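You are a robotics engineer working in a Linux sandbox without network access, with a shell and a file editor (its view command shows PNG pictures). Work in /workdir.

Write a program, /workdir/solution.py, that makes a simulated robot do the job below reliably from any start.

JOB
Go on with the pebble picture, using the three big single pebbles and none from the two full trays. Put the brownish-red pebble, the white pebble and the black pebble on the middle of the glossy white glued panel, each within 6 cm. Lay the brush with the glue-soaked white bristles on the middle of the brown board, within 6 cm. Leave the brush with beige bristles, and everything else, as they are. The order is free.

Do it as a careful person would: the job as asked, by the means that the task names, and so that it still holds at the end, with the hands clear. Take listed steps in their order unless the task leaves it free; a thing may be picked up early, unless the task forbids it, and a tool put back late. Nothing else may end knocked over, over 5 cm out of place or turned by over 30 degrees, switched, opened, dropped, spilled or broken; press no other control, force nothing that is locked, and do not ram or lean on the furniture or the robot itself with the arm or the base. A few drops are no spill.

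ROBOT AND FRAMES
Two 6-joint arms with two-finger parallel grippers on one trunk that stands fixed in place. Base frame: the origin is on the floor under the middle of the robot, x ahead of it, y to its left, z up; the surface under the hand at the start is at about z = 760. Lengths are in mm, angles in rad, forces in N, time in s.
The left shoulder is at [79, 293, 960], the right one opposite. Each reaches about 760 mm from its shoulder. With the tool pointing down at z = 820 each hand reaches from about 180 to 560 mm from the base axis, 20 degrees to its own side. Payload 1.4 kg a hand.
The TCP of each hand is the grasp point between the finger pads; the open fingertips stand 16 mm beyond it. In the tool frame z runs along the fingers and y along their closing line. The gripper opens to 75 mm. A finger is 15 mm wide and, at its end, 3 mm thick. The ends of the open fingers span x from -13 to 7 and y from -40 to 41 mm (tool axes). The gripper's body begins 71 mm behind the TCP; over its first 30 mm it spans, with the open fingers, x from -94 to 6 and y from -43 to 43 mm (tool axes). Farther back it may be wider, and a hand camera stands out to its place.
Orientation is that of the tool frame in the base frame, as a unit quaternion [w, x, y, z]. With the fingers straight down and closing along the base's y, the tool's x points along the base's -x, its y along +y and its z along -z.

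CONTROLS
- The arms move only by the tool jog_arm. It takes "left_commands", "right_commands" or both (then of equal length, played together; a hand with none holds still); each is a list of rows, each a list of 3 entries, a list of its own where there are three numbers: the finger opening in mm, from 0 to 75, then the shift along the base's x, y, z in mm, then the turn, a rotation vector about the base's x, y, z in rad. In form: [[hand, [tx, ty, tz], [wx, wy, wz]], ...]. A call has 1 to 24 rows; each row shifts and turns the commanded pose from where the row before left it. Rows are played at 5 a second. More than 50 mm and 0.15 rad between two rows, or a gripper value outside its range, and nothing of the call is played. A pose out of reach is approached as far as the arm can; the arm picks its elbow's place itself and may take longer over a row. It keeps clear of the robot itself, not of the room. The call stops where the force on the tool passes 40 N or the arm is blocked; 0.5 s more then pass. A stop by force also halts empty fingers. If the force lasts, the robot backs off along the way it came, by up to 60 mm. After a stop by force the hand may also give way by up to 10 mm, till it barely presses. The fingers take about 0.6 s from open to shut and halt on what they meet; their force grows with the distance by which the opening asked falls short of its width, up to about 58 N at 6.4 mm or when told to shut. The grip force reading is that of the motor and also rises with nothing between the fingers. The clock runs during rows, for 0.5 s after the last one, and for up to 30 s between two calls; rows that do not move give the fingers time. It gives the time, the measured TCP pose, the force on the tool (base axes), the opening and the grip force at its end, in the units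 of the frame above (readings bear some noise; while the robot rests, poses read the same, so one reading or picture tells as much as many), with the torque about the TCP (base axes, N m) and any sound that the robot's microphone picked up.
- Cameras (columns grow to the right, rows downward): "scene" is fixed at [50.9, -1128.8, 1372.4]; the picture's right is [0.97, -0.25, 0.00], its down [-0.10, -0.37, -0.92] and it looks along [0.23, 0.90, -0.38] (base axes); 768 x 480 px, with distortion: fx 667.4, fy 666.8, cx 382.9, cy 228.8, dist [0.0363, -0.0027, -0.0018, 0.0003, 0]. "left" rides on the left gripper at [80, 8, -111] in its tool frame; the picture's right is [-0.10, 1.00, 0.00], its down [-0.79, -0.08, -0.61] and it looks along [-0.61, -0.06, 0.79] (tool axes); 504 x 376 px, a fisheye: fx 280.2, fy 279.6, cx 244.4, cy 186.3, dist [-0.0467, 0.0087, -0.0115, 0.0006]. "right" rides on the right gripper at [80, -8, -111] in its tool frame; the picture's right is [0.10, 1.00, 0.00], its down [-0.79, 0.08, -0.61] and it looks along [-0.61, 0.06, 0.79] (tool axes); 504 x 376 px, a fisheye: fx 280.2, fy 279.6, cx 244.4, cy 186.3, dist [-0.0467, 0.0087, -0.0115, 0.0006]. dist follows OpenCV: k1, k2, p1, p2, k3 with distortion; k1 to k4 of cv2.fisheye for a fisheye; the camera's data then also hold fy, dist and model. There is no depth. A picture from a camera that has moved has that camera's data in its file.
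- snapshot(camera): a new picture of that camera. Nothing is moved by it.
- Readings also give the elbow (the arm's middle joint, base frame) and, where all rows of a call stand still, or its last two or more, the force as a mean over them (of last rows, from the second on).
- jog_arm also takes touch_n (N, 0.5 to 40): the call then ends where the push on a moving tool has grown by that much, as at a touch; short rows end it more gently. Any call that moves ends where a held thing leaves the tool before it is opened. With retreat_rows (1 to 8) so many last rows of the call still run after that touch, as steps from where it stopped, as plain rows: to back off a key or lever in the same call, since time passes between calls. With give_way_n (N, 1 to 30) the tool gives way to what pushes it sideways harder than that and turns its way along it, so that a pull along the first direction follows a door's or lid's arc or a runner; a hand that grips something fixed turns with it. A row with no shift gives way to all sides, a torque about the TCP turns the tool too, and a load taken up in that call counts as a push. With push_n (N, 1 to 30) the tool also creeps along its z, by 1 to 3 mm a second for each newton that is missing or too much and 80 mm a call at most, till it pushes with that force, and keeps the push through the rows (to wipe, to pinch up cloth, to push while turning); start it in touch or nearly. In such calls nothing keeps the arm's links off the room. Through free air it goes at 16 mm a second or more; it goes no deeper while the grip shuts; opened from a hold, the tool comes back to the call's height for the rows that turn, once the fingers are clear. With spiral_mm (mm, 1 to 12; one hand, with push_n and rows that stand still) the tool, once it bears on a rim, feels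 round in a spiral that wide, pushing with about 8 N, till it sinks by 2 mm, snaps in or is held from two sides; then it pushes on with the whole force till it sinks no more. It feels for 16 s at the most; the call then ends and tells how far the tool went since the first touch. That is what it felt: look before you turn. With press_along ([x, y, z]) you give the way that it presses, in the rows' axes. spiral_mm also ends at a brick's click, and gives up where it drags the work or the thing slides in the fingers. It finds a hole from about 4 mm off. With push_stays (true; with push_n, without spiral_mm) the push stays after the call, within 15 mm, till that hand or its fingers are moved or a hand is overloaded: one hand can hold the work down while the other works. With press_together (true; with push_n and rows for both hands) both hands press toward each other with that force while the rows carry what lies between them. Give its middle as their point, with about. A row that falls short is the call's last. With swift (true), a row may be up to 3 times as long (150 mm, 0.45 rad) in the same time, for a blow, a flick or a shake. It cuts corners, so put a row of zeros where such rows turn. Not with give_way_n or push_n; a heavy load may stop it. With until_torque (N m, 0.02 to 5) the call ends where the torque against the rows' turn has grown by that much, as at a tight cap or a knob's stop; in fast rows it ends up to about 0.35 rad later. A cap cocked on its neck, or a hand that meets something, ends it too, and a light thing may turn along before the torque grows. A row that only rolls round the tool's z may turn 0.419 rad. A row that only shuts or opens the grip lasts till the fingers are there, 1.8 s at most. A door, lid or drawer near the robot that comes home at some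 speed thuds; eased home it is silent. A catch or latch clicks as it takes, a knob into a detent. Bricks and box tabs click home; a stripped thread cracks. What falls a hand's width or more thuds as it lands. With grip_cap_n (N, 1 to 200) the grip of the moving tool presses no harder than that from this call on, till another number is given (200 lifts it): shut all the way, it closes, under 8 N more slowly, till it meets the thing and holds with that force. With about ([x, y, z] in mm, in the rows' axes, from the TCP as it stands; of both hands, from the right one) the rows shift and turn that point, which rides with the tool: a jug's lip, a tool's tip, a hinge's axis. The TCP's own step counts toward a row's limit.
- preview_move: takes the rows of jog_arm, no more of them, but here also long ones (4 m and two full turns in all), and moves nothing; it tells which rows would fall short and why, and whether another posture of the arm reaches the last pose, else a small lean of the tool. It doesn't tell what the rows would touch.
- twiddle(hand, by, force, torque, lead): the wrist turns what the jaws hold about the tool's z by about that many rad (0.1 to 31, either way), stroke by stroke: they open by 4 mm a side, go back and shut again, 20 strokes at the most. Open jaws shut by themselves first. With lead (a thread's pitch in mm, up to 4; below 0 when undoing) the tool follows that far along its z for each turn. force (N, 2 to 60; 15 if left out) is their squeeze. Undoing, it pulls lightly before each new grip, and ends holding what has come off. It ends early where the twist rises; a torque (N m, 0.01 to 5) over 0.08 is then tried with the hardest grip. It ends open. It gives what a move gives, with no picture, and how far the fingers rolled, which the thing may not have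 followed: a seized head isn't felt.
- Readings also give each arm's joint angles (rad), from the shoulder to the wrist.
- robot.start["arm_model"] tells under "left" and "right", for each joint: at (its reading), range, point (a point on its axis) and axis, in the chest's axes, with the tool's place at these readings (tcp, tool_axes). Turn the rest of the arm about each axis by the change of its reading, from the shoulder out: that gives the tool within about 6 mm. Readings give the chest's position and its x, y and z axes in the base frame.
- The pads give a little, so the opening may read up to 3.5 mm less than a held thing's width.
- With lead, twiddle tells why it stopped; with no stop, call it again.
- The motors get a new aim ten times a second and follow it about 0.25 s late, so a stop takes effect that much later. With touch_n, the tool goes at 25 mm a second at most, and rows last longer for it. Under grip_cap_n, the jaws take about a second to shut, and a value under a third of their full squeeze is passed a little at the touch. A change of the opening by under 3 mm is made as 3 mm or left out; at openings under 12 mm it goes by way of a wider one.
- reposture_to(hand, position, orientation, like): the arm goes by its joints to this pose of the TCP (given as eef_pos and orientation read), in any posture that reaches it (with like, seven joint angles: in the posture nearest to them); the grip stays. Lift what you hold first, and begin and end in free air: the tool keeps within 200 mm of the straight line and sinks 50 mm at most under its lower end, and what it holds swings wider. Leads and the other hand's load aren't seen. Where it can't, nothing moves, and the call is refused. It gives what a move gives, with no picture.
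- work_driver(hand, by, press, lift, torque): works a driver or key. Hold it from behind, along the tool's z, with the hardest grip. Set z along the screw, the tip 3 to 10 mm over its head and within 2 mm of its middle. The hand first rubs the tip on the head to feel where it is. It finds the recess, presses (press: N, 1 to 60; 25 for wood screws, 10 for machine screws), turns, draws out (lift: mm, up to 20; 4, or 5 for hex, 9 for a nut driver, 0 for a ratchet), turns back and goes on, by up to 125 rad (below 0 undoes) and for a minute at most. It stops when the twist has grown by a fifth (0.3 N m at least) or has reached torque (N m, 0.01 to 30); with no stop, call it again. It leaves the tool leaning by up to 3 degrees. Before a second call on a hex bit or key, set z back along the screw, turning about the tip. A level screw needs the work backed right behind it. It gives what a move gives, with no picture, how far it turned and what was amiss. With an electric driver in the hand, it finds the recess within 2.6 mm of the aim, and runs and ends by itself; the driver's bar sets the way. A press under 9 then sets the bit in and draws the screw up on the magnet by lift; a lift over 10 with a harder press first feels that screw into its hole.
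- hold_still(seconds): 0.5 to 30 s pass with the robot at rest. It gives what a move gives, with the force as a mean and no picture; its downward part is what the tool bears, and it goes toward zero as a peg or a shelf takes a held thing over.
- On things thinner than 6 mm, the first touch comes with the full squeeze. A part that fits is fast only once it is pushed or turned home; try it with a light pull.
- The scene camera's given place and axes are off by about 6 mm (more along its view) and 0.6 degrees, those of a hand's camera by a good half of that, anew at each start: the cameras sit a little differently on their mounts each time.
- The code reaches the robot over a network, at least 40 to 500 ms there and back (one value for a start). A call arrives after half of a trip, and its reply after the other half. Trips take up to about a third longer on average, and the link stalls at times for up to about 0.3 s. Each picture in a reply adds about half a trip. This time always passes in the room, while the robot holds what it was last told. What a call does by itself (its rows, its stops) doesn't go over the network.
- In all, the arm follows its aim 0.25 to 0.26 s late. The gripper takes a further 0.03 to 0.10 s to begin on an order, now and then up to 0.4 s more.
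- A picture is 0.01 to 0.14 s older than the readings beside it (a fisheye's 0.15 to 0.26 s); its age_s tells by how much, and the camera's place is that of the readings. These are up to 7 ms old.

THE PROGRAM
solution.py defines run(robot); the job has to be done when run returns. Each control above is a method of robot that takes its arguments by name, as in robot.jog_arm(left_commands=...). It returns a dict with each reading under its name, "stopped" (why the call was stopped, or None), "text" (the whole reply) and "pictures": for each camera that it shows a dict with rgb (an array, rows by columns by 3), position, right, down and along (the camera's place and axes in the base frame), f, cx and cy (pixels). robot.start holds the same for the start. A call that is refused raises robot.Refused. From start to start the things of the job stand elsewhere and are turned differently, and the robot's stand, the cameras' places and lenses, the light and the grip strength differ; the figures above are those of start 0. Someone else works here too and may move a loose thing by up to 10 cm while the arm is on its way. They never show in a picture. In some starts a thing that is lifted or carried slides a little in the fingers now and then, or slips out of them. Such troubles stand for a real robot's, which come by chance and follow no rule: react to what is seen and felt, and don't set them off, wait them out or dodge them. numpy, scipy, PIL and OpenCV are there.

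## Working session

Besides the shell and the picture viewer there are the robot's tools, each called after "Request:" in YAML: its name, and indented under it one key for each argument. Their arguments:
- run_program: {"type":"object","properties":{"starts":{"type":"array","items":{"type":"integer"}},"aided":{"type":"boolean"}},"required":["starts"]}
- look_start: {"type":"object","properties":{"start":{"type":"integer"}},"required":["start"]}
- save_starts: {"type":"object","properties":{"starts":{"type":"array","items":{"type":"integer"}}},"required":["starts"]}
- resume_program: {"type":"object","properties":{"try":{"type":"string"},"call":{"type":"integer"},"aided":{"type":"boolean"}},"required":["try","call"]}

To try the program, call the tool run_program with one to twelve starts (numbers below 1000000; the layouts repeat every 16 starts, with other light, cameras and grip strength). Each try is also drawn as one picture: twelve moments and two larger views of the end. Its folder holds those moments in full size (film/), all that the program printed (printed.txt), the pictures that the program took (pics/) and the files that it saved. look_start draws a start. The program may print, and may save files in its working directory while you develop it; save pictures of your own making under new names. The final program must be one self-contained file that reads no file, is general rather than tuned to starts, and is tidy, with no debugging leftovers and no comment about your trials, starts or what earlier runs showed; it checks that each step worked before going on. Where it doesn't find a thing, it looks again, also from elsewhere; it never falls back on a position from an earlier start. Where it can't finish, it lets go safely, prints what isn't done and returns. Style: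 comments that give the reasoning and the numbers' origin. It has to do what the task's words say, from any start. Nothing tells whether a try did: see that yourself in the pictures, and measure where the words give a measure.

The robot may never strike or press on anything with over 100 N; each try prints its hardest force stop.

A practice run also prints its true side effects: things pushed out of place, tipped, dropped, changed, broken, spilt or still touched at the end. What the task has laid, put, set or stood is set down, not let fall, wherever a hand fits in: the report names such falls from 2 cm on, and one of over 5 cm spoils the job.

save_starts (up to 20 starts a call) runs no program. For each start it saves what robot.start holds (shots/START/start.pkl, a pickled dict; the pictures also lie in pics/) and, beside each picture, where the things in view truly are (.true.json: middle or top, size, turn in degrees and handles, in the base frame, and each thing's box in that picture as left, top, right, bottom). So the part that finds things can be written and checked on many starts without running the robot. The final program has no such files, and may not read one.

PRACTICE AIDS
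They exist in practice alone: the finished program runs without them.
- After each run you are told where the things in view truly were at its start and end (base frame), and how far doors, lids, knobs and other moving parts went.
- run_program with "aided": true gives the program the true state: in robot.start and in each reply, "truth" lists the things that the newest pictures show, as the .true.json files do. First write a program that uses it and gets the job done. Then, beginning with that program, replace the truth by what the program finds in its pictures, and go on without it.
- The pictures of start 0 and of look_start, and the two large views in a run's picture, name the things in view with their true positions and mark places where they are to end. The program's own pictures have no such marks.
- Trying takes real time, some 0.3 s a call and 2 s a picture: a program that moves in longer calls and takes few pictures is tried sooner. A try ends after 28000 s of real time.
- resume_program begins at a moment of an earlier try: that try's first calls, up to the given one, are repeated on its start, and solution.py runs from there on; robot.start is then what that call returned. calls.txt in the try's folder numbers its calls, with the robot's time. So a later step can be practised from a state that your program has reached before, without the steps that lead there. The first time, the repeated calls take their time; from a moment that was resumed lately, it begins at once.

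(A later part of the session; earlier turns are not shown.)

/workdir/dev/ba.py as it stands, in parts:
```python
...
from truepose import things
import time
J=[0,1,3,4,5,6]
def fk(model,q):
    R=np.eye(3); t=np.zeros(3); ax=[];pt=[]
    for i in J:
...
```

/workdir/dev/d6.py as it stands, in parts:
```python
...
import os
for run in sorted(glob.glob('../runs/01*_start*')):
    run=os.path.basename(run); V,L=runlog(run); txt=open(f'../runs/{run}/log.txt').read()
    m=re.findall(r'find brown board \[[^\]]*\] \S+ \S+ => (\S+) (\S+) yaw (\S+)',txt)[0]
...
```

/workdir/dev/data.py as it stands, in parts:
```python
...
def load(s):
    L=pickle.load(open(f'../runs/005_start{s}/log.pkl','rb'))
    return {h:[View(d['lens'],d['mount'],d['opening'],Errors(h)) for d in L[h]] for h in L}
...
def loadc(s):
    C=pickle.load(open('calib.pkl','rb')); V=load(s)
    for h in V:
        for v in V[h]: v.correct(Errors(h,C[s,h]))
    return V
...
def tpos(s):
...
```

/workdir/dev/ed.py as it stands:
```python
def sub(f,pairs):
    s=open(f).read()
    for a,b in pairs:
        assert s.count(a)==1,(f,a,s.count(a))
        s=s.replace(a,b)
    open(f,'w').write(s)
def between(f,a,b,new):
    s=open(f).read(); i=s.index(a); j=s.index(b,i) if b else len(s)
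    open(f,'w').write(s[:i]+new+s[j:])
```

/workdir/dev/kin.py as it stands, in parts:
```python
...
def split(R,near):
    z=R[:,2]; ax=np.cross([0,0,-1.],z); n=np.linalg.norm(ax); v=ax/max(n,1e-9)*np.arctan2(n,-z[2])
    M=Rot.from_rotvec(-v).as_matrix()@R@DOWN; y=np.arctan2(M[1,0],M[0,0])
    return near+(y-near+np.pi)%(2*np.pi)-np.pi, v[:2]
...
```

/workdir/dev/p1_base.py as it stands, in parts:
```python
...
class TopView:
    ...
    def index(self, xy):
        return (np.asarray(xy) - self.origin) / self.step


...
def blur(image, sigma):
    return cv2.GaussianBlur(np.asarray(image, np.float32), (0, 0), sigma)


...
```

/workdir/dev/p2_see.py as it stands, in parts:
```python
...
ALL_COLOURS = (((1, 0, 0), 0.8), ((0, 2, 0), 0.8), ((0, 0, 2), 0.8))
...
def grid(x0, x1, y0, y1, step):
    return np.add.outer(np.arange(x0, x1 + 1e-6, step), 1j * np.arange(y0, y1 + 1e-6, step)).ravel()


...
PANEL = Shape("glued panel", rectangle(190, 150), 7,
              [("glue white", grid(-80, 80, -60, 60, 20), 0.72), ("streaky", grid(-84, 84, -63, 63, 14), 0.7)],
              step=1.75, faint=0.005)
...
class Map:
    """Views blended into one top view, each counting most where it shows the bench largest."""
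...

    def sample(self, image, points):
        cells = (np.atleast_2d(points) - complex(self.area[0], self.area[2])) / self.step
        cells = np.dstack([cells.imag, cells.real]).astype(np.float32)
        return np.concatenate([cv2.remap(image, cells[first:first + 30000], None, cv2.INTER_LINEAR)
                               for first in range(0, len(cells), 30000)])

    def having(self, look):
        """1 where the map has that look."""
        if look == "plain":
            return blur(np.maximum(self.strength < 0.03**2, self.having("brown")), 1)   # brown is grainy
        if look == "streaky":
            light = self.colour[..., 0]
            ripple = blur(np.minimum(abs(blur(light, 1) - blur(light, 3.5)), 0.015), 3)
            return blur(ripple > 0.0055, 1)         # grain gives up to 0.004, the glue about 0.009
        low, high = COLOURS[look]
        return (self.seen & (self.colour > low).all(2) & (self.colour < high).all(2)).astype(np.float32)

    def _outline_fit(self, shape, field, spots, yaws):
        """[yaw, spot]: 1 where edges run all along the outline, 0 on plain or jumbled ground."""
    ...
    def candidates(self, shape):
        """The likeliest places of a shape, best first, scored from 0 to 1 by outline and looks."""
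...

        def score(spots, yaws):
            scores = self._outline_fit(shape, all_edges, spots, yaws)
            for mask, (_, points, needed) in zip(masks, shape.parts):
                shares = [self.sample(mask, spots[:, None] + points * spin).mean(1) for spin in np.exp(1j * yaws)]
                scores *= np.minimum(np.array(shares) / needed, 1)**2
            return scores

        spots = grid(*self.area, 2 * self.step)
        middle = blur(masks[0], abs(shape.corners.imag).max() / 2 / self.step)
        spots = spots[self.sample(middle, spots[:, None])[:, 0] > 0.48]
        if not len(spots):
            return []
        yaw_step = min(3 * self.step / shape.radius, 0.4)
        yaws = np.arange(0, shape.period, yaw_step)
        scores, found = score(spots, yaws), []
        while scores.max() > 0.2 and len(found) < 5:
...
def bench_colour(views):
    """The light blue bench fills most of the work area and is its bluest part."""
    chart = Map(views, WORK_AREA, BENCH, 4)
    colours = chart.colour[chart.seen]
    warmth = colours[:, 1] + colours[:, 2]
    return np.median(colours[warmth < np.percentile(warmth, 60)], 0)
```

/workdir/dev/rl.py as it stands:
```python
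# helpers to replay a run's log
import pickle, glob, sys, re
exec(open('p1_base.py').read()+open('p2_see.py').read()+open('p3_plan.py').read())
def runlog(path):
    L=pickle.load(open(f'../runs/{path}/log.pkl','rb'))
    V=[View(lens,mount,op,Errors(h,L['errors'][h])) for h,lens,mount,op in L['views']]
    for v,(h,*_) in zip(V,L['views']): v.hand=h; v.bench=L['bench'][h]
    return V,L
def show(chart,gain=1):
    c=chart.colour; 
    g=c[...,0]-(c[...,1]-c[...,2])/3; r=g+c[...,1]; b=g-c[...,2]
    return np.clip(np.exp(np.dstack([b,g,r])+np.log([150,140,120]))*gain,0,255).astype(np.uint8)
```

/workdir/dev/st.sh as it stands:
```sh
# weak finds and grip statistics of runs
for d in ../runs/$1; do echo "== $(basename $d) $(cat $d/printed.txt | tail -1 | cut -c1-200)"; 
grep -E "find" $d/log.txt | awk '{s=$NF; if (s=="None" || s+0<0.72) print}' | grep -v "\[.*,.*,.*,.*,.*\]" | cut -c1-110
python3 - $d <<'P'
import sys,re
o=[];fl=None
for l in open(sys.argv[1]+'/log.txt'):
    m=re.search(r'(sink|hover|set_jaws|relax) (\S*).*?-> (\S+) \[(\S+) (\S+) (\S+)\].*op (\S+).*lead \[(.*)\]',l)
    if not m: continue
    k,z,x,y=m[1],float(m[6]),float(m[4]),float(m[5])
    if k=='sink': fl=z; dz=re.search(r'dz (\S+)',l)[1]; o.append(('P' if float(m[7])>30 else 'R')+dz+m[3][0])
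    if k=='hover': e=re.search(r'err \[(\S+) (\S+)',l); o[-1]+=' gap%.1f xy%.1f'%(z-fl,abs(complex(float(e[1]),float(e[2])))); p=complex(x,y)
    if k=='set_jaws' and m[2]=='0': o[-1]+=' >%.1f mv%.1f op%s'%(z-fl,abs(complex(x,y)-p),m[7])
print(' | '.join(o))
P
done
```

Request:
run_program:
  starts: [112,113,115,116,117,118]

```text
start 112: the program ran to its end; ended at 397 s after 282 calls; force stops 0; side effects: none; picture: runs/011_start112/film.png
truly, at the start (base frame, mm): large veined round pebble middle [320.0, -117.0, 768.0], turned -68.0 degrees; glued panel top [521.0, -152.0, 768.0], turned 137.0 degrees; large chipped pebble middle [227.0, 85.0, 767.0], turned -111.0 degrees; large veined round pebble middle [240.0, -167.0, 766.0], turned 148.0 degrees; glue brush middle [299.0, 225.0, 764.0], turned 142.0 degrees; brown board top [488.0, 144.0, 768.0], turned 8.0 degrees; glued panel middle [523.0, -154.0, 764.0], turned 137.0 degrees; paper sheet middle [550.0, -100.0, 760.0], its own corners [[402.0, 5.0, 760.0], [401.0, -205.0, 761.0], [698.0, -205.0, 761.0], [699.0, 5.0, 760.0]], 100% lying open; painted board middle [489.0, 139.0, 764.0], turned 8.0 degrees; veined round pebble middle [391.0, -390.0, 767.0], turned 66.0 degrees; chipped pebble middle [406.0, -390.0, 768.0], turned 111.0 degrees; large angular pebble middle [429.0, -391.0, 771.0], turned -136.0 degrees; round pebble middle [400.0, -406.0, 769.0], turned -29.0 degrees; speckled chipped pebble middle [463.0, -393.0, 768.0], turned 171.0 degrees; angular pebble middle [446.0, -400.0, 768.0], turned 112.0 degrees; long pebble middle [480.0, -388.0, 767.0], turned 101.0 degrees
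truly, at the end (base frame, mm): large veined round pebble middle [534.0, -122.0, 777.0], turned -165.0 degrees; glued panel top [525.0, -151.0, 768.0], turned 138.0 degrees; large chipped pebble middle [551.0, -169.0, 776.0], turned -122.0 degrees; large veined round pebble middle [503.0, -156.0, 774.0], turned -148.0 degrees; glue brush middle [489.0, 140.0, 772.0], turned 86.0 degrees; brown board top [488.0, 144.0, 768.0], turned 8.0 degrees; paint brush middle [385.0, 399.0, 764.0], turned 88.0 degrees; veined round pebble middle [391.0, -390.0, 767.0], turned 66.0 degrees; round pebble middle [400.0, -406.0, 769.0], turned -29.0 degrees; speckled round pebble middle [399.0, -423.0, 767.0], turned -142.0 degrees; chipped pebble middle [406.0, -390.0, 768.0], turned 111.0 degrees; small veined round pebble middle [399.0, -437.0, 767.0], turned -80.0 degrees; speckled round pebble middle [400.0, -455.0, 767.0], turned 147.0 degrees; round pebble middle [395.0, -474.0, 770.0], turned 125.0 degrees; speckled long pebble middle [412.0, -429.0, 766.0], turned 34.0 degrees; veined angular pebble middle [418.0, -414.0, 767.0], turned 40.0 degrees
s:l s:r m:brown m:white m:black takefail:glue brus m:glue  m:glue  m:glue  t=396

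start 113: the program ran to its end; ended at 368 s after 255 calls; force stops 0; side effects: none; picture: runs/011_start113/film.png
truly, at the start (base frame, mm): large veined round pebble middle [360.0, -96.0, 768.0], turned -125.0 degrees; glued panel top [571.0, -136.0, 768.0], turned -28.0 degrees; large chipped pebble middle [341.0, 18.0, 767.0], turned 102.0 degrees; large veined round pebble middle [244.0, -175.0, 766.0], turned -154.0 degrees; glue brush middle [295.0, 247.0, 764.0], turned 87.0 degrees; brown board top [536.0, 138.0, 768.0], turned -103.0 degrees; painted board middle [531.0, 139.0, 764.0], turned -103.0 degrees; paint brush middle [385.0, 399.0, 764.0], turned 88.0 degrees; bare panel middle [515.0, 350.0, 764.0], turned -88.0 degrees; veined round pebble middle [391.0, -390.0, 767.0], turned 66.0 degrees; chipped pebble middle [406.0, -390.0, 768.0], turned 111.0 degrees; paper sheet middle [550.0, -100.0, 760.0], its own corners [[402.0, 5.0, 760.0], [401.0, -205.0, 761.0], [698.0, -205.0, 761.0], [699.0, 5.0, 760.0]], 100% lying open; large angular pebble middle [429.0, -391.0, 771.0], turned -136.0 degrees; round pebble middle [400.0, -406.0, 769.0], turned -29.0 degrees; long pebble middle [452.0, -380.0, 767.0], turned 14.0 degrees; glued panel middle [568.0, -135.0, 764.0], turned -28.0 degrees
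truly, at the end (base frame, mm): large veined round pebble middle [582.0, -108.0, 777.0], turned -175.0 degrees; glued panel top [572.0, -136.0, 768.0], turned -28.0 degrees; large chipped pebble middle [597.0, -154.0, 776.0], turned 43.0 degrees; large veined round pebble middle [543.0, -144.0, 774.0], turned -165.0 degrees; glue brush middle [532.0, 136.0, 772.0], turned -123.0 degrees; brown board top [536.0, 138.0, 768.0], turned -103.0 degrees; veined round pebble middle [391.0, -390.0, 767.0], turned 66.0 degrees; paint brush middle [385.0, 399.0, 764.0], turned 88.0 degrees; round pebble middle [400.0, -406.0, 769.0], turned -29.0 degrees; speckled round pebble middle [399.0, -423.0, 767.0], turned -142.0 degrees; chipped pebble middle [406.0, -390.0, 768.0], turned 111.0 degrees; small veined round pebble middle [399.0, -437.0, 767.0], turned -80.0 degrees; speckled round pebble middle [400.0, -455.0, 767.0], turned 147.0 degrees; round pebble middle [395.0, -474.0, 770.0], turned 125.0 degrees; speckled long pebble middle [412.0, -429.0, 766.0], turned 34.0 degrees; veined angular pebble middle [418.0, -414.0, 767.0], turned 40.0 degrees
s:l s:r m:brown m:white m:black m:glue  t=368

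start 115: the program ran to its end; ended at 436 s after 256 calls; force stops 0; side effects: none; picture: runs/011_start115/film.png
truly, at the start (base frame, mm): large veined round pebble middle [313.0, -28.0, 768.0], turned -154.0 degrees; glued panel top [495.0, -122.0, 768.0], turned -36.0 degrees; large chipped pebble middle [356.0, 56.0, 767.0], turned -1.0 degrees; large veined round pebble middle [226.0, -119.0, 766.0], turned 99.0 degrees; glue brush middle [291.0, 308.0, 764.0], turned 93.0 degrees; brown board top [493.0, 148.0, 768.0], turned 96.0 degrees; painted board middle [498.0, 148.0, 764.0], turned 96.0 degrees; paint brush middle [385.0, 449.0, 764.0], turned 88.0 degrees; bare panel middle [515.0, 400.0, 764.0], turned -88.0 degrees; glued panel middle [493.0, -120.0, 764.0], turned -36.0 degrees; chipped pebble middle [406.0, -340.0, 768.0], turned 111.0 degrees; paper sheet middle [550.0, -50.0, 760.0], its own corners [[402.0, 55.0, 760.0], [401.0, -155.0, 760.0], [698.0, -155.0, 761.0], [699.0, 55.0, 760.0]], 100% lying open; round pebble middle [400.0, -356.0, 769.0], turned -29.0 degrees; large angular pebble middle [429.0, -341.0, 771.0], turned -136.0 degrees; veined angular pebble middle [418.0, -364.0, 767.0], turned 40.0 degrees; speckled round pebble middle [399.0, -373.0, 767.0], turned -142.0 degrees
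truly, at the end (base frame, mm): large veined round pebble middle [505.0, -90.0, 777.0], turned -163.0 degrees; glued panel top [496.0, -122.0, 768.0], turned -36.0 degrees; large chipped pebble middle [519.0, -135.0, 776.0], turned -8.0 degrees; large veined round pebble middle [469.0, -131.0, 774.0], turned -167.0 degrees; glue brush middle [492.0, 142.0, 772.0], turned 85.0 degrees; brown board top [493.0, 148.0, 768.0], turned 96.0 degrees; round pebble middle [395.0, -424.0, 770.0], turned 125.0 degrees; paint brush middle [385.0, 449.0, 764.0], turned 88.0 degrees; small veined round pebble middle [399.0, -387.0, 767.0], turned -80.0 degrees; speckled round pebble middle [400.0, -405.0, 767.0], turned 147.0 degrees; speckled round pebble middle [399.0, -373.0, 767.0], turned -142.0 degrees; round pebble middle [400.0, -356.0, 769.0], turned -29.0 degrees; speckled round pebble middle [397.0, -446.0, 768.0], turned -159.0 degrees; speckled round pebble middle [415.0, -394.0, 770.0], turned -163.0 degrees; round pebble middle [415.0, -415.0, 768.0], turned -149.0 degrees; long pebble middle [413.0, -433.0, 767.0], turned -131.0 degrees
s:l s:r m:brown m:white m:black m:glue  t=436

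start 116: the program ran to its end; ended at 504 s after 344 calls; force stops 0; side effects: none; picture: runs/011_start116/film.png
truly, at the start (base frame, mm): large veined round pebble middle [281.0, -29.0, 768.0], turned 102.0 degrees; glued panel top [602.0, -125.0, 768.0], turned -95.0 degrees; large chipped pebble middle [372.0, -37.0, 767.0], turned 102.0 degrees; large veined round pebble middle [252.0, -158.0, 766.0], turned -155.0 degrees; glue brush middle [409.0, 162.0, 764.0], turned 57.0 degrees; brown board top [627.0, 127.0, 768.0], turned 114.0 degrees; small long pebble middle [450.0, -378.0, 766.0], turned -166.0 degrees; veined round pebble middle [441.0, -390.0, 767.0], turned 66.0 degrees; small veined angular pebble middle [465.0, -380.0, 767.0], turned 22.0 degrees; chipped pebble middle [456.0, -390.0, 768.0], turned 111.0 degrees; round pebble middle [450.0, -406.0, 769.0], turned -29.0 degrees; large angular pebble middle [479.0, -391.0, 771.0], turned -136.0 degrees; long pebble middle [502.0, -380.0, 767.0], turned 14.0 degrees; veined angular pebble middle [468.0, -414.0, 767.0], turned 40.0 degrees; speckled round pebble middle [449.0, -423.0, 767.0], turned -142.0 degrees; long pebble middle [518.0, -379.0, 766.0], turned -156.0 degrees
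truly, at the end (base frame, mm): large veined round pebble middle [568.0, -132.0, 777.0], turned 14.0 degrees; glued panel top [602.0, -125.0, 768.0], turned -95.0 degrees; large chipped pebble middle [617.0, -93.0, 776.0], turned 35.0 degrees; large veined round pebble middle [629.0, -145.0, 774.0], turned -164.0 degrees; glue brush middle [626.0, 124.0, 772.0], turned -17.0 degrees; brown board top [628.0, 126.0, 768.0], turned 114.0 degrees; paint brush middle [435.0, 399.0, 764.0], turned 88.0 degrees; round pebble middle [450.0, -406.0, 769.0], turned -29.0 degrees; speckled round pebble middle [449.0, -423.0, 767.0], turned -142.0 degrees; small long pebble middle [450.0, -378.0, 766.0], turned -166.0 degrees; small veined round pebble middle [449.0, -437.0, 767.0], turned -80.0 degrees; chipped pebble middle [456.0, -390.0, 768.0], turned 111.0 degrees; speckled round pebble middle [450.0, -455.0, 767.0], turned 147.0 degrees; round pebble middle [445.0, -474.0, 770.0], turned 125.0 degrees; small veined angular pebble middle [465.0, -380.0, 767.0], turned 22.0 degrees; speckled long pebble middle [462.0, -429.0, 766.0], turned 34.0 degrees
s:l s:r m:brown m:white m:black m:glue  m:brown t=503

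start 117: the program ran to its end; ended at 466 s after 263 calls; force stops 0; side effects: none; picture: runs/011_start117/film.png
truly, at the start (base frame, mm): large veined round pebble middle [356.0, 7.0, 768.0], turned 126.0 degrees; glued panel top [555.0, -51.0, 768.0], turned 162.0 degrees; large chipped pebble middle [256.0, 72.0, 767.0], turned -47.0 degrees; large veined round pebble middle [391.0, -227.0, 766.0], turned 177.0 degrees; glue brush middle [278.0, 209.0, 764.0], turned 5.0 degrees; brown board top [537.0, 237.0, 768.0], turned 168.0 degrees; chipped pebble middle [456.0, -290.0, 768.0], turned 111.0 degrees; round pebble middle [450.0, -306.0, 769.0], turned -29.0 degrees; large angular pebble middle [479.0, -291.0, 771.0], turned -136.0 degrees; speckled round pebble middle [450.0, -323.0, 767.0], turned -142.0 degrees; veined angular pebble middle [469.0, -314.0, 767.0], turned 40.0 degrees; glued panel middle [558.0, -52.0, 764.0], turned 162.0 degrees; small veined round pebble middle [449.0, -337.0, 767.0], turned -80.0 degrees; speckled long pebble middle [462.0, -329.0, 766.0], turned 34.0 degrees; angular pebble middle [487.0, -315.0, 769.0], turned -60.0 degrees; speckled chipped pebble middle [513.0, -293.0, 768.0], turned 171.0 degrees
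truly, at the end (base frame, mm): large veined round pebble middle [553.0, -19.0, 777.0], turned 28.0 degrees; glued panel top [556.0, -52.0, 768.0], turned 163.0 degrees; large chipped pebble middle [556.0, -90.0, 776.0], turned -26.0 degrees; large veined round pebble middle [520.0, -69.0, 774.0], turned -154.0 degrees; glue brush middle [536.0, 231.0, 772.0], turned 82.0 degrees; brown board top [537.0, 237.0, 768.0], turned 168.0 degrees; large long pebble middle [442.0, -431.0, 768.0], turned 97.0 degrees; round pebble middle [445.0, -374.0, 770.0], turned 125.0 degrees; speckled round pebble middle [447.0, -396.0, 768.0], turned -159.0 degrees; large long pebble middle [445.0, -458.0, 768.0], turned -49.0 degrees; speckled round pebble middle [450.0, -355.0, 767.0], turned 147.0 degrees; large angular pebble middle [457.0, -417.0, 770.0], turned 99.0 degrees; round pebble middle [456.0, -449.0, 767.0], turned -37.0 degrees; speckled round pebble middle [450.0, -323.0, 767.0], turned -142.0 degrees; round pebble middle [468.0, -397.0, 768.0], turned -108.0 degrees; round pebble middle [465.0, -365.0, 768.0], turned -149.0 degrees
s:l s:r m:brown m:white m:black m:glue  t=465

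start 118: the program ran to its end; ended at 449 s after 263 calls; force stops 0; side effects: none; picture: runs/011_start118/film.png
truly, at the start (base frame, mm): large veined round pebble middle [285.0, -106.0, 768.0], turned 109.0 degrees; glued panel top [600.0, -87.0, 768.0], turned 39.0 degrees; large chipped pebble middle [229.0, 115.0, 767.0], turned -175.0 degrees; large veined round pebble middle [263.0, -201.0, 766.0], turned -154.0 degrees; glue brush middle [278.0, 260.0, 764.0], turned 159.0 degrees; brown board top [606.0, 191.0, 768.0], turned -75.0 degrees; small long pebble middle [400.0, -328.0, 766.0], turned -166.0 degrees; small veined angular pebble middle [415.0, -330.0, 767.0], turned 22.0 degrees; veined round pebble middle [391.0, -340.0, 767.0], turned 66.0 degrees; chipped pebble middle [406.0, -340.0, 768.0], turned 111.0 degrees; large angular pebble middle [429.0, -341.0, 771.0], turned -136.0 degrees; long pebble middle [452.0, -330.0, 767.0], turned 14.0 degrees; round pebble middle [400.0, -356.0, 769.0], turned -29.0 degrees; long pebble middle [468.0, -329.0, 766.0], turned -156.0 degrees; angular pebble middle [447.0, -350.0, 768.0], turned 112.0 degrees; small veined round pebble middle [389.0, -364.0, 766.0], turned -67.0 degrees
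truly, at the end (base frame, mm): large veined round pebble middle [611.0, -56.0, 777.0], turned 13.0 degrees; glued panel top [607.0, -84.0, 768.0], turned 39.0 degrees; large chipped pebble middle [628.0, -104.0, 776.0], turned -159.0 degrees; large veined round pebble middle [576.0, -95.0, 774.0], turned -160.0 degrees; glue brush middle [606.0, 196.0, 772.0], turned -85.0 degrees; brown board top [606.0, 191.0, 768.0], turned -75.0 degrees; paint brush middle [385.0, 449.0, 764.0], turned 88.0 degrees; round pebble middle [395.0, -424.0, 770.0], turned 125.0 degrees; speckled round pebble middle [400.0, -405.0, 767.0], turned 147.0 degrees; small veined round pebble middle [399.0, -387.0, 767.0], turned -80.0 degrees; speckled round pebble middle [399.0, -373.0, 767.0], turned -142.0 degrees; speckled round pebble middle [397.0, -446.0, 768.0], turned -159.0 degrees; round pebble middle [400.0, -356.0, 769.0], turned -29.0 degrees; speckled round pebble middle [415.0, -394.0, 770.0], turned -163.0 degrees; round pebble middle [415.0, -415.0, 768.0], turned -149.0 degrees; speckled long pebble middle [412.0, -379.0, 766.0], turned 34.0 degrees
s:l s:r m:brown m:white m:black m:glue  t=448
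```

```bash
cd /workdir/dev; bash st.sh '011*'; grep -E "find (brownish|glued)|MOVE|TAKE|DELIV|stop|TEXT" ../runs/011_start116/log.txt | cut -c1-150
```

```text
== 011_start112 s:l s:r m:brown m:white m:black takefail:glue brus m:glue  m:glue  m:glue  t=396
 105.6 # 33   find glued panel [14] 760.0 (520-154j) => 520.4 -154.7 yaw 46 score 0.67
 163.2 # 84   find glued panel [18] 760.0 (520-155j) => 520.5 -154.6 yaw 46 score 0.70
 222.5 #139   find glued panel [22] 760.0 (521-155j) => 522.4 -152.1 yaw 47 score 0.70
 298.9 #206   find glue brush [28] 760.0 (298+224j) => 255.4 164.1 yaw 146 score 0.63
 383.1 #274   find glued panel [37] 760.0 (522-152j) => 521.4 -151.4 yaw 48 score 0.68
P-3.1T gap2.9 xy1.5 >3.6 mv1.4 op22.3 | R-2.3F | P-4.0T gap3.4 xy1.6 >4.2 mv0.7 op21.2 | R-1.0T | P-2.2T gap2.5 xy0.7 >2.8 mv0.9 op21.0 | R-1.6F | P1.1T gap2.0 xy3.2 >1.8 mv0.7 op13.2 | R-2.3F
== 011_start113 s:l s:r m:brown m:white m:black m:glue  t=368
P-2.5T gap2.8 xy0.6 >2.7 mv0.1 op22.0 | R-1.7F | P-2.0T gap2.9 xy0.3 >1.5 mv3.0 op21.6 | R-3.7F | P-0.9T gap3.0 xy0.6 >2.9 mv1.5 op20.8 | R-2.7F | P2.4T gap0.7 xy0.4 >0.3 mv1.6 op13.2 | R-2.1F
== 011_start115 s:l s:r m:brown m:white m:black m:glue  t=436
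P-4.1T gap3.4 xy0.5 >3.6 mv0.6 op22.1 | R-3.4F | P-4.6T gap2.3 xy0.6 >1.9 mv1.0 op21.4 | R-2.7F | P-1.3T gap3.4 xy1.1 >3.1 mv2.3 op21.3 | R-1.6T | P2.9T gap1.0 xy0.5 >1.0 mv0.7 op13.2 | R-1.9F
== 011_start116 s:l s:r m:brown m:white m:black m:glue  m:brown t=503
 101.8 # 32   find glued panel [14] 760.0 (605-128j) => 525.0 -97.9 yaw 90 score 0.57
 108.9 # 34   find glued panel [15] 760.0 (605-128j) => 540.8 -118.9 yaw 180 score 0.65
 164.4 # 84   find glued panel [19] 760.0 (541-119j) => 602.8 -128.1 yaw 176 score 0.59
 170.9 # 86   find glued panel [20] 760.0 (541-119j) => 601.6 -121.7 yaw 175 score 0.60
 170.9 # 86   find glued panel [19, 20] 760.0 (541-119j) => 602.2 -123.4 yaw 175 score 0.57
 184.3 # 89   find glued panel [21] 760.0 (541-119j) => 603.9 -123.4 yaw 175 score 0.55
 184.3 # 89   find glued panel [19, 20, 21] 760.0 (541-119j) => 602.8 -123.4 yaw 175 score 0.67
 239.7 #138   find white pebble [24] 768.0 (607-95j) => 614.0 -92.0 yaw 17 score 0.71
 242.1 #140   find glued panel [25] 760.0 (603-123j) => 524.7 -97.0 yaw 90 score 0.58
 248.7 #142   find glued panel [26] 760.0 (603-123j) => 542.2 -119.2 yaw 0 score 0.63
 248.7 #142   find glued panel [25, 26] 760.0 (603-123j) => 601.7 -125.0 yaw 175 score 0.68
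 384.8 #261   find glued panel [36] 760.0 (602-125j) => 523.7 -95.1 yaw 90 score 0.55
 391.2 #263   find glued panel [37] 760.0 (602-125j) => 671.3 -109.1 yaw 85 score 0.55
 391.2 #263   find glued panel [36, 37] 760.0 (602-125j) => 602.4 -123.1 yaw 175 score 0.56
 404.5 #269   find glued panel [40] 760.0 (602-123j) => 525.0 -95.6 yaw 90 score 0.58
 410.5 #271   find glued panel [41] 760.0 (602-123j) => 592.1 -121.9 yaw 175 score 0.66
 479.8 #334   find glued panel [47] 760.0 (592-122j) => 523.9 -94.9 yaw 90 score 0.58
 486.2 #336   find glued panel [48] 760.0 (592-122j) => 669.8 -107.7 yaw 86 score 0.59
 486.2 #336   find glued panel [47, 48] 760.0 (592-122j) => 601.5 -123.5 yaw 175 score 0.58
P0.7T gap3.5 xy2.0 >3.7 mv0.7 op22.4 | R-0.7T | P-2.0T gap2.2 xy0.4 >1.4 mv1.7 op21.3 | R-2.7F | P0.5T gap2.8 xy2.6 >2.9 mv0.2 op20.7 | R-1.9F | P0.3T gap1.1 xy1.6 >0.9 mv2.2 op12.9 | R-1.7T | P-4.3T gap1.9 xy0.3 >1.5 mv0.8 op22.4 | R-1.8F
== 011_start117 s:l s:r m:brown m:white m:black m:glue  t=465
 115.3 # 33   find glued panel [14] 760.0 (558-52j) => 551.3 -52.4 yaw 72 score 0.65
 283.3 #142   find glued panel [22] 760.0 (557-53j) => 549.8 -52.1 yaw 73 score 0.67
 448.1 #255   find glued panel [32] 760.0 (550-52j) => 549.9 -52.0 yaw 72 score 0.66
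P-4.5T gap2.1 xy0.1 >1.2 mv1.2 op22.3 | R-2.5F | P-0.5T gap3.8 xy0.8 >3.8 mv1.2 op21.2 | R1.2T | P-4.6T gap2.8 xy1.4 >2.6 mv0.3 op20.9 | R-3.1F | P0.6T gap2.0 xy2.8 >2.0 mv3.0 op14.0 | R-1.8F
== 011_start118 s:l s:r m:brown m:white m:black m:glue  t=448
 257.9 #136   find white pebble [21] 768.0 (615-111j) => 612.6 -111.5 yaw 21 score 0.70
P-1.3T gap2.3 xy0.4 >2.4 mv0.2 op22.3 | R-2.0F | P-1.9T gap2.2 xy1.1 >2.3 mv1.2 op21.4 | R-3.1F | P-0.9T gap3.6 xy1.1 >3.5 mv0.6 op20.8 | R-1.1T | P3.8T gap1.7 xy0.4 >0.6 mv2.0 op13.6 | R-1.6T
  28.1 # 15   find glued panel [0, 1, 2, 3, 4, 5, 6] 760.0 None => 604.8 -127.8 yaw 175 score 0.80
  28.1 # 15   find brownish-red pebble [0, 1, 2, 3, 4, 5, 6] 760.0 None => 282.1 -29.2 yaw 104 score 0.96
  81.5 # 30   find glued panel [7, 8, 9, 10, 11, 12, 13] 760.0 None => 601.3 -123.3 yaw 175 score 0.72
  81.5 # 30   find brownish-red pebble [7, 8, 9, 10, 11, 12, 13] 760.0 None => 280.0 -29.2 yaw 104 score 0.95
  81.5 # 30 MOVE brownish-red pebble
 101.8 # 32   find glued panel [14] 760.0 (605-128j) => 525.0 -97.9 yaw 90 score 0.57
 108.9 # 34   find glued panel [15] 760.0 (605-128j) => 540.8 -118.9 yaw 180 score 0.65
 119.5 # 37   find brownish-red pebble [16] 760.0 (282-29j) => 278.6 -29.3 yaw 104 score 0.95
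 122.1 # 40 TAKE  brownish-red pebble  
 123.6 # 42   find brownish-red pebble [17] 760.0 (279-29j) => 276.8 -32.0 yaw 107 score 0.94
 139.3 # 60 DELIVER  brownish-red pebble  
 162.1 # 82   find brownish-red pebble [18] 768.0 (546-90j) => 552.6 -86.9 yaw 23 score 0.90
 162.1 # 82 MOVE white pebble
 164.4 # 84   find glued panel [19] 760.0 (541-119j) => 602.8 -128.1 yaw 176 score 0.59
 170.9 # 86   find glued panel [20] 760.0 (541-119j) => 601.6 -121.7 yaw 175 score 0.60
 170.9 # 86   find glued panel [19, 20] 760.0 (541-119j) => 602.2 -123.4 yaw 175 score 0.57
 184.3 # 89   find glued panel [21] 760.0 (541-119j) => 603.9 -123.4 yaw 175 score 0.55
 184.3 # 89   find glued panel [19, 20, 21] 760.0 (541-119j) => 602.8 -123.4 yaw 175 score 0.67
 197.6 # 94 TAKE  white pebble  
 218.4 #118 DELIVER  white pebble  
 239.7 #138 MOVE black pebble
 242.1 #140   find glued panel [25] 760.0 (603-123j) => 524.7 -97.0 yaw 90 score 0.58
 248.7 #142   find glued panel [26] 760.0 (603-123j) => 542.2 -119.2 yaw 0 score 0.63
 248.7 #142   find glued panel [25, 26] 760.0 (603-123j) => 601.7 -125.0 yaw 175 score 0.68
 261.2 #147 TAKE  black pebble  
 285.9 #176 DELIVER  black pebble  
 308.0 #197 MOVE glue brush
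 325.6 #206 TAKE  glue brush  
 347.1 #229 DELIVER  glue brush  
 384.8 #261   find glued panel [36] 760.0 (602-125j) => 523.7 -95.1 yaw 90 score 0.55
 391.2 #263   find glued panel [37] 760.0 (602-125j) => 671.3 -109.1 yaw 85 score 0.55
 391.2 #263   find glued panel [36, 37] 760.0 (602-125j) => 602.4 -123.1 yaw 175 score 0.56
 402.5 #267 MOVE brownish-red pebble
 404.5 #269   find glued panel [40] 760.0 (602-123j) => 525.0 -95.6 yaw 90 score 0.58
 410.5 #271   find glued panel [41] 760.0 (602-123j) => 592.1 -121.9 yaw 175 score 0.66
 416.1 #273   find brownish-red pebble [42] 768.0 (553-87j) => 550.4 -89.1 yaw 23 score 0.90
 418.6 #276 TAKE  brownish-red pebble  
 420.3 #278   find brownish-red pebble [43] 768.0 (550-89j) => 550.6 -88.9 yaw 23 score 0.86
 443.1 #305 DELIVER  brownish-red pebble  
 460.5 #325   find brownish-red pebble [44] 768.0 (566-131j) => 567.0 -131.5 yaw 20 score 0.88
 479.8 #334   find glued panel [47] 760.0 (592-122j) => 523.9 -94.9 yaw 90 score 0.58
 486.2 #336   find glued panel [48] 760.0 (592-122j) => 669.8 -107.7 yaw 86 score 0.59
 486.2 #336   find glued panel [47, 48] 760.0 (592-122j) => 601.5 -123.5 yaw 175 score 0.58
 494.5 #338   find brownish-red pebble [49] 768.0 (567-132j) => 566.8 -131.3 yaw 36 score 0.92
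```

```bash
cd /workdir/dev; export OMP_NUM_THREADS=1; cat > d10.py <<'E'
exec(open('rl.py').read())
cols=[]
g=lambda a:cv2.cvtColor(cv2.resize(np.clip(a*255,0,255).astype(np.uint8),(300,300),interpolation=cv2.INTER_CUBIC),cv2.COLOR_GRAY2BGR)
for run,i,a in [('011_start116',14,590-115j),('011_start116',15,590-115j),('011_start116',37,590-115j),('011_start117',14,555-50j),('010_start104',36,567-95j)]:
    V,L=runlog(run); r=170
    ch=Map([V[i]],(a.real-r,a.real+r,a.imag-r,a.imag+r),767,1.75,V[i].bench)
    light=ch.colour[...,0]; rip=blur(np.minimum(abs(blur(light,1)-blur(light,3.5)),0.015),3)
    w=ch.having('glue white')>0
    y=blur(ch.colour[...,2],2); t=blur(ch.colour[...,2]-ch.colour[...,1],2)
    cols.append(np.vstack([cv2.resize(show(ch),(300,300),interpolation=cv2.INTER_CUBIC),g(rip/0.015),g((t-np.median(t[w]))*12+.5),g((y-np.median(y[w]))*10+.5)]))
cv2.imwrite('/tmp/a.png',np.hstack(cols))
E
python d10.py 2>&1 | grep -v Warn
```

```text
(no output)
```

View /tmp/a.png

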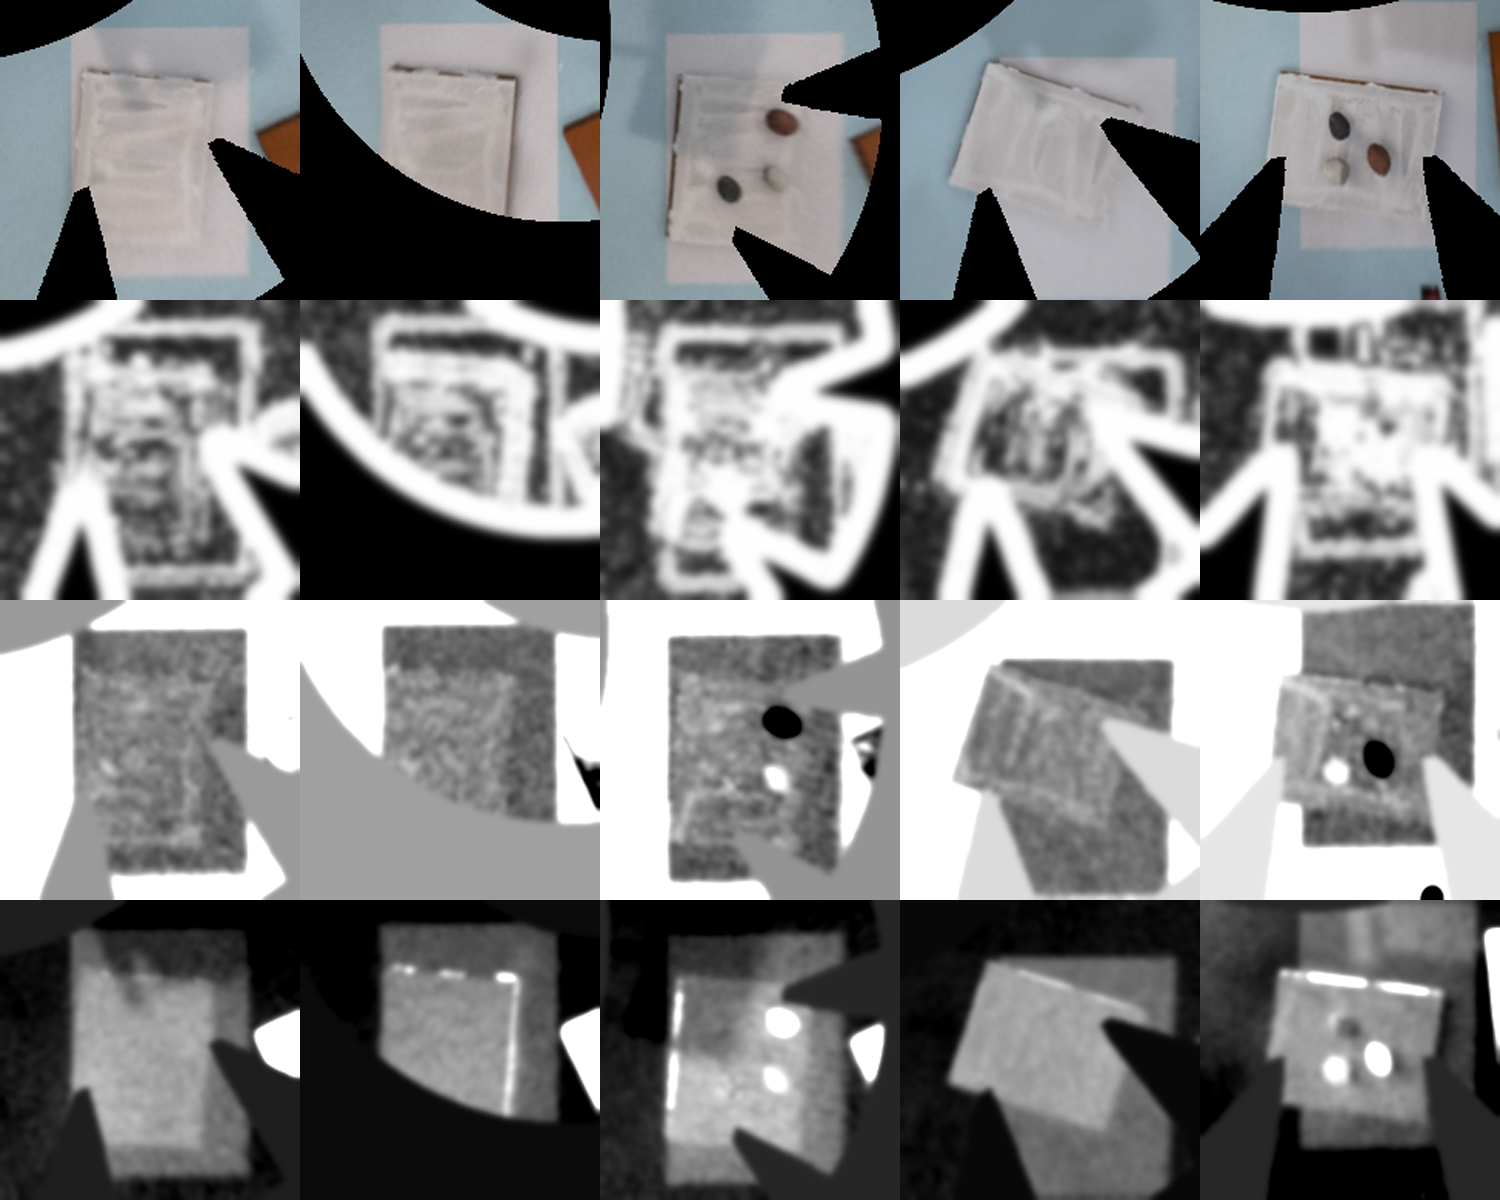

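```bash
cd /workdir/dev; export OMP_NUM_THREADS=1; cat > d11.py <<'E'
exec(open('rl.py').read())
import os,warnings,data; warnings.simplefilter('ignore')
AREA={"left": (165, 770, -280, 560), "right": (165, 770, -520, 280)}
out=[]
for run in sorted(glob.glob('../runs/009*')+glob.glob('../runs/01*')):
    run=os.path.basename(run); V,L=runlog(run); s=int(run.split('start')[1]); true=data.tpos(s).get('glued panel',(L['known']['glued panel'][0],))[0]; done=set()
    for idx,g,ar in re.findall(r'find glued panel \[([^\]]*)\] (\S+) (\S+) =>',open(f'../runs/{run}/log.txt').read()):
        vs=[V[int(i)] for i in idx.split(',')]; key=(vs[0].hand,len(vs),tuple(np.round(vs[-1].place/25)))
        if key in done: continue
        done.add(key); a=true;r=246
        area=AREA[vs[0].hand] if ar=='None' else (a.real-r,a.real+r,a.imag-r,a.imag+r)
        ch=Map(vs,area,767,1.75,vs[0].bench); out.append((f'{s}:'+('S'+vs[0].hand[0] if ar=='None' else idx.replace(' ','')),true,ch.__dict__))
for s in data.STARTS:
    V=data.loadc(s)
    for h in V: out.append((f'{s}:S{h[0]}',data.tpos(s)['glued panel'][0],Map(V[h],AREA[h],767,1.75,bench_colour(V[h])).__dict__))
pickle.dump(out,open('/tmp/panel.pkl','wb')); print(len(out))
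E
python d11.py; cat > d12.py <<'E'
exec(open('rl.py').read())
import warnings; warnings.simplefilter('ignore')
D=pickle.load(open('/tmp/panel.pkl','rb'))
def ev(name,verbose=False):
    T=[];F=[];N=[];Er=[]
    for tag,true,d in D:
        ch=Map.__new__(Map); ch.__dict__=d; C=ch.candidates(PANEL)
        t=[c for c in C if abs(c.spot-true)<18]; f=[c for c in C if abs(c.spot-true)>=30]
        T.append(t[0].score if t else 0); F.append(f[0].score if f else 0); N.append(tag); Er.append(abs(t[0].spot-true) if t else 0)
    T,F=np.array(T),np.array(F); o=np.argsort(T-F)[:7]
    print(name,'true',np.percentile(T,[5,15,50]).round(2),'false',np.percentile(F,[50,90,100]).round(2),'err %.1f'%np.mean(Er),' '.join('%s %.2f/%.2f'%(N[i],T[i],F[i]) for i in o),flush=True)
if __name__=='__main__':
  for name,mix,faint in [('old',ALL_COLOURS,.005),('y8',(((0,0,8),2),),.005),('y8-l',(((-0.8,0,8),2),),.005),('y8+l',(((0,0,8),2),((0.6,0,0),0.8)),.005),('y12+l',(((0,0,12),2),((1,0,0),0.8)),.005),('y6+l',(((0,0,6),1.5),((1,0,0),0.8)),.005)]:
    PANEL.mix,PANEL.faint=mix,faint; ev(name)
E
time python d12.py
```

```text
98
old true [0.54 0.65 0.74] false [0.5  0.57 0.68] err 4.1 103:26 0.00/0.52 104:Sl 0.46/0.56 116:48 0.50/0.60 116:25 0.54/0.59 116:36 0.52/0.56 116:14 0.54/0.57 116:37 0.54/0.56
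Still running in the background as job /tmp/bash_jobs.1000/9b8301964088 (pid 3307).
```

```bash
cat /tmp/bash_jobs.1000/9b8301964088/stdout; top -bn1 | head -12; free -m
```

```text
98
old true [0.54 0.65 0.74] false [0.5  0.57 0.68] err 4.1 103:26 0.00/0.52 104:Sl 0.46/0.56 116:48 0.50/0.60 116:25 0.54/0.59 116:36 0.52/0.56 116:14 0.54/0.57 116:37 0.54/0.56
y8 true [0.6  0.7  0.81] false [0.49 0.56 0.65] err 6.3 103:26 0.00/0.50 116:15 0.55/0.65 104:Sl 0.48/0.48 116:20 0.60/0.52 116:36 0.69/0.60 20:Sr 0.64/0.54 116:19,20 0.64/0.53
y8-l true [0.57 0.63 0.76] false [0.45 0.54 0.61] err 7.2 103:26 0.00/0.45 116:15 0.61/0.60 27:Sr 0.56/0.54 104:Sl 0.45/0.41 116:47,48 0.56/0.49 116:20 0.55/0.47 116:19,20 0.57/0.47
top - 20:43:24 up  2:23,  0 users,  load average: 1.65, 1.32, 1.21
Tasks: 83 total, 2 running, 81 sleep, 0 d-sleep, 0 stopped, 0 zombie
%Cpu(s): 48.8 us,  4.9 sy,  0.0 ni, 36.6 id,  0.0 wa,  0.0 hi,  0.0 si,  9.8 st 
MiB Mem :   3984.7 total,   3125.7 free,    664.0 used,    421.1 buff/cache     
MiB Swap:      0.0 total,      0.0 free,      0.0 used.   3320.8 avail Mem 

  PID USER      PR  NI    VIRT    RES    SHR S  %CPU  %MEM     TIME+ COMMAND
 3313 agent     20   0  799516 421036  46272 R 108.5  10.3  22:27.72 python3.13
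    1 root      10 -10   65904  13480   9928 S   0.0   0.3   0:31.90 process_a+
    2 root      20   0       0      0      0 S   0.0   0.0   0:00.00 kthreadd
    3 root      20   0       0      0      0 S   0.0   0.0   0:00.00 pool_work+
    4 root       0 -20       0      0      0 I   0.0   0.0   0:00.00 kworker/R+
               total        used        free      shared  buff/cache   available
Mem:            3984         668        3121          13         421        3316
Swap:              0           0           0
```

```bash
kill -- -$(cat /tmp/bash_jobs.1000/9b8301964088/pid); cat /tmp/bash_jobs.1000/9b8301964088/stdout | tail -1; cd /workdir/dev; export OMP_NUM_THREADS=1; python - <<'E'
from ed import *
between('p2_see.py','        def score(spots, yaws):','        spots = grid(*self.area, 2','''        def score(spots, yaws):
            scores = self._outline_fit(shape, all_edges, spots, yaws)
            scores[scores < 0.3] = 0                # not worth a look at the colours
            i, j = np.nonzero(scores)
            for mask, (_, points, needed) in zip(masks, shape.parts) if len(i) else ():
                shares = self.sample(mask, spots[j, None] + points * np.exp(1j * yaws[i, None])).mean(1)
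                scores[i, j] *= np.minimum(shares / needed, 1)**2
            return scores

''')
between('p2_see.py','    def sample(self','    def having','''    def sample(self, image, points):
        """The image's values at an array [m, n] of points; remap takes under 32768 rows at a time."""
        cells = (points - complex(self.area[0], self.area[2])).astype(np.complex64) / self.step
        rows, columns = np.ascontiguousarray(cells.real), np.ascontiguousarray(cells.imag)
        return np.concatenate([cv2.remap(image, columns[n:n + 30000], rows[n:n + 30000], cv2.INTER_LINEAR)
                               for n in range(0, len(cells), 30000)])

''')
s=open('d12.py').read()
s=s.replace("D=pickle.load(open('/tmp/panel.pkl','rb'))","D=pickle.load(open('/tmp/panel.pkl','rb')); D=[d for i,d in enumerate(D) if d[0].split(':')[0] in('116','103','104','117','20','27','106','26') and d[0]!='103:26']; print(len(D))")
s=s[:s.index("  for name,mix")]+'''  import time
  for name,mix,faint in [('y8+l',(((0,0,8),2),((0.6,0,0),0.8)),.005),('y12+l',(((0,0,12),2),((1,0,0),0.8)),.005),('y6+l',(((0,0,6),1.5),((1,0,0),0.8)),.005),('y12+l,f',(((0,0,12),2),((1,0,0),0.8)),.008)]:
    PANEL.mix,PANEL.faint=mix,faint; t=time.time(); ev(name); print(time.time()-t)
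'''
open('d12.py','w').write(s)
E
timeout 550 python d12.py
```

```text
y8-l true [0.57 0.63 0.76] false [0.45 0.54 0.61] err 7.2 103:26 0.00/0.45 116:15 0.61/0.60 27:Sr 0.56/0.54 104:Sl 0.45/0.41 116:47,48 0.56/0.49 116:20 0.55/0.47 116:19,20 0.57/0.47
44
y8+l true [0.67 0.71 0.81] false [0.52 0.6  0.65] err 4.8 116:15 0.61/0.65 104:Sl 0.48/0.50 116:37 0.71/0.59 116:20 0.67/0.54 116:48 0.70/0.56 116:25 0.75/0.60 116:36 0.72/0.56
75.3519344329834
y12+l true [0.7  0.75 0.83] false [0.56 0.63 0.68] err 4.8 104:Sl 0.51/0.53 116:15 0.65/0.66 116:20 0.69/0.56 116:37 0.75/0.61 116:19 0.76/0.61 116:48 0.74/0.58 20:Sr 0.80/0.63
62.60417318344116
y6+l true [0.66 0.68 0.78] false [0.52 0.59 0.66] err 4.2 104:Sl 0.48/0.52 116:15 0.64/0.65 116:37 0.66/0.56 116:25 0.71/0.59 116:48 0.66/0.54 116:20 0.66/0.54 116:19 0.68/0.54
58.34713578224182
y12+l,f true [0.67 0.71 0.8 ] false [0.52 0.59 0.65] err 4.6 116:15 0.62/0.65 104:Sl 0.47/0.50 116:37 0.71/0.58 116:20 0.67/0.54 116:48 0.70/0.55 116:25 0.74/0.60 116:36 0.71/0.55
61.030882358551025
```

```bash
cd /workdir/dev; export OMP_NUM_THREADS=1; cat > d13.py <<'E'
exec(open('rl.py').read())
V,L=runlog('010_start104'); a=567-95j; r=170
ims=[cv2.resize(V[i].rgb[...,::-1],(378,282)) for i in (2,4,5,6)]
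t=[]
for vs in (V[:7],V[4:5],V[5:6],V[6:7]):
    ch=Map(vs,(a.real-r,a.real+r,a.imag-r,a.imag+r),767,1.75,V[0].bench); t.append(cv2.resize(show(ch),(378,378),interpolation=cv2.INTER_CUBIC))
cv2.imwrite('/tmp/a.png',np.vstack([np.hstack(ims),np.hstack(t)]))
E
python d13.py 2>/dev/null
```

```text
(no output)
```

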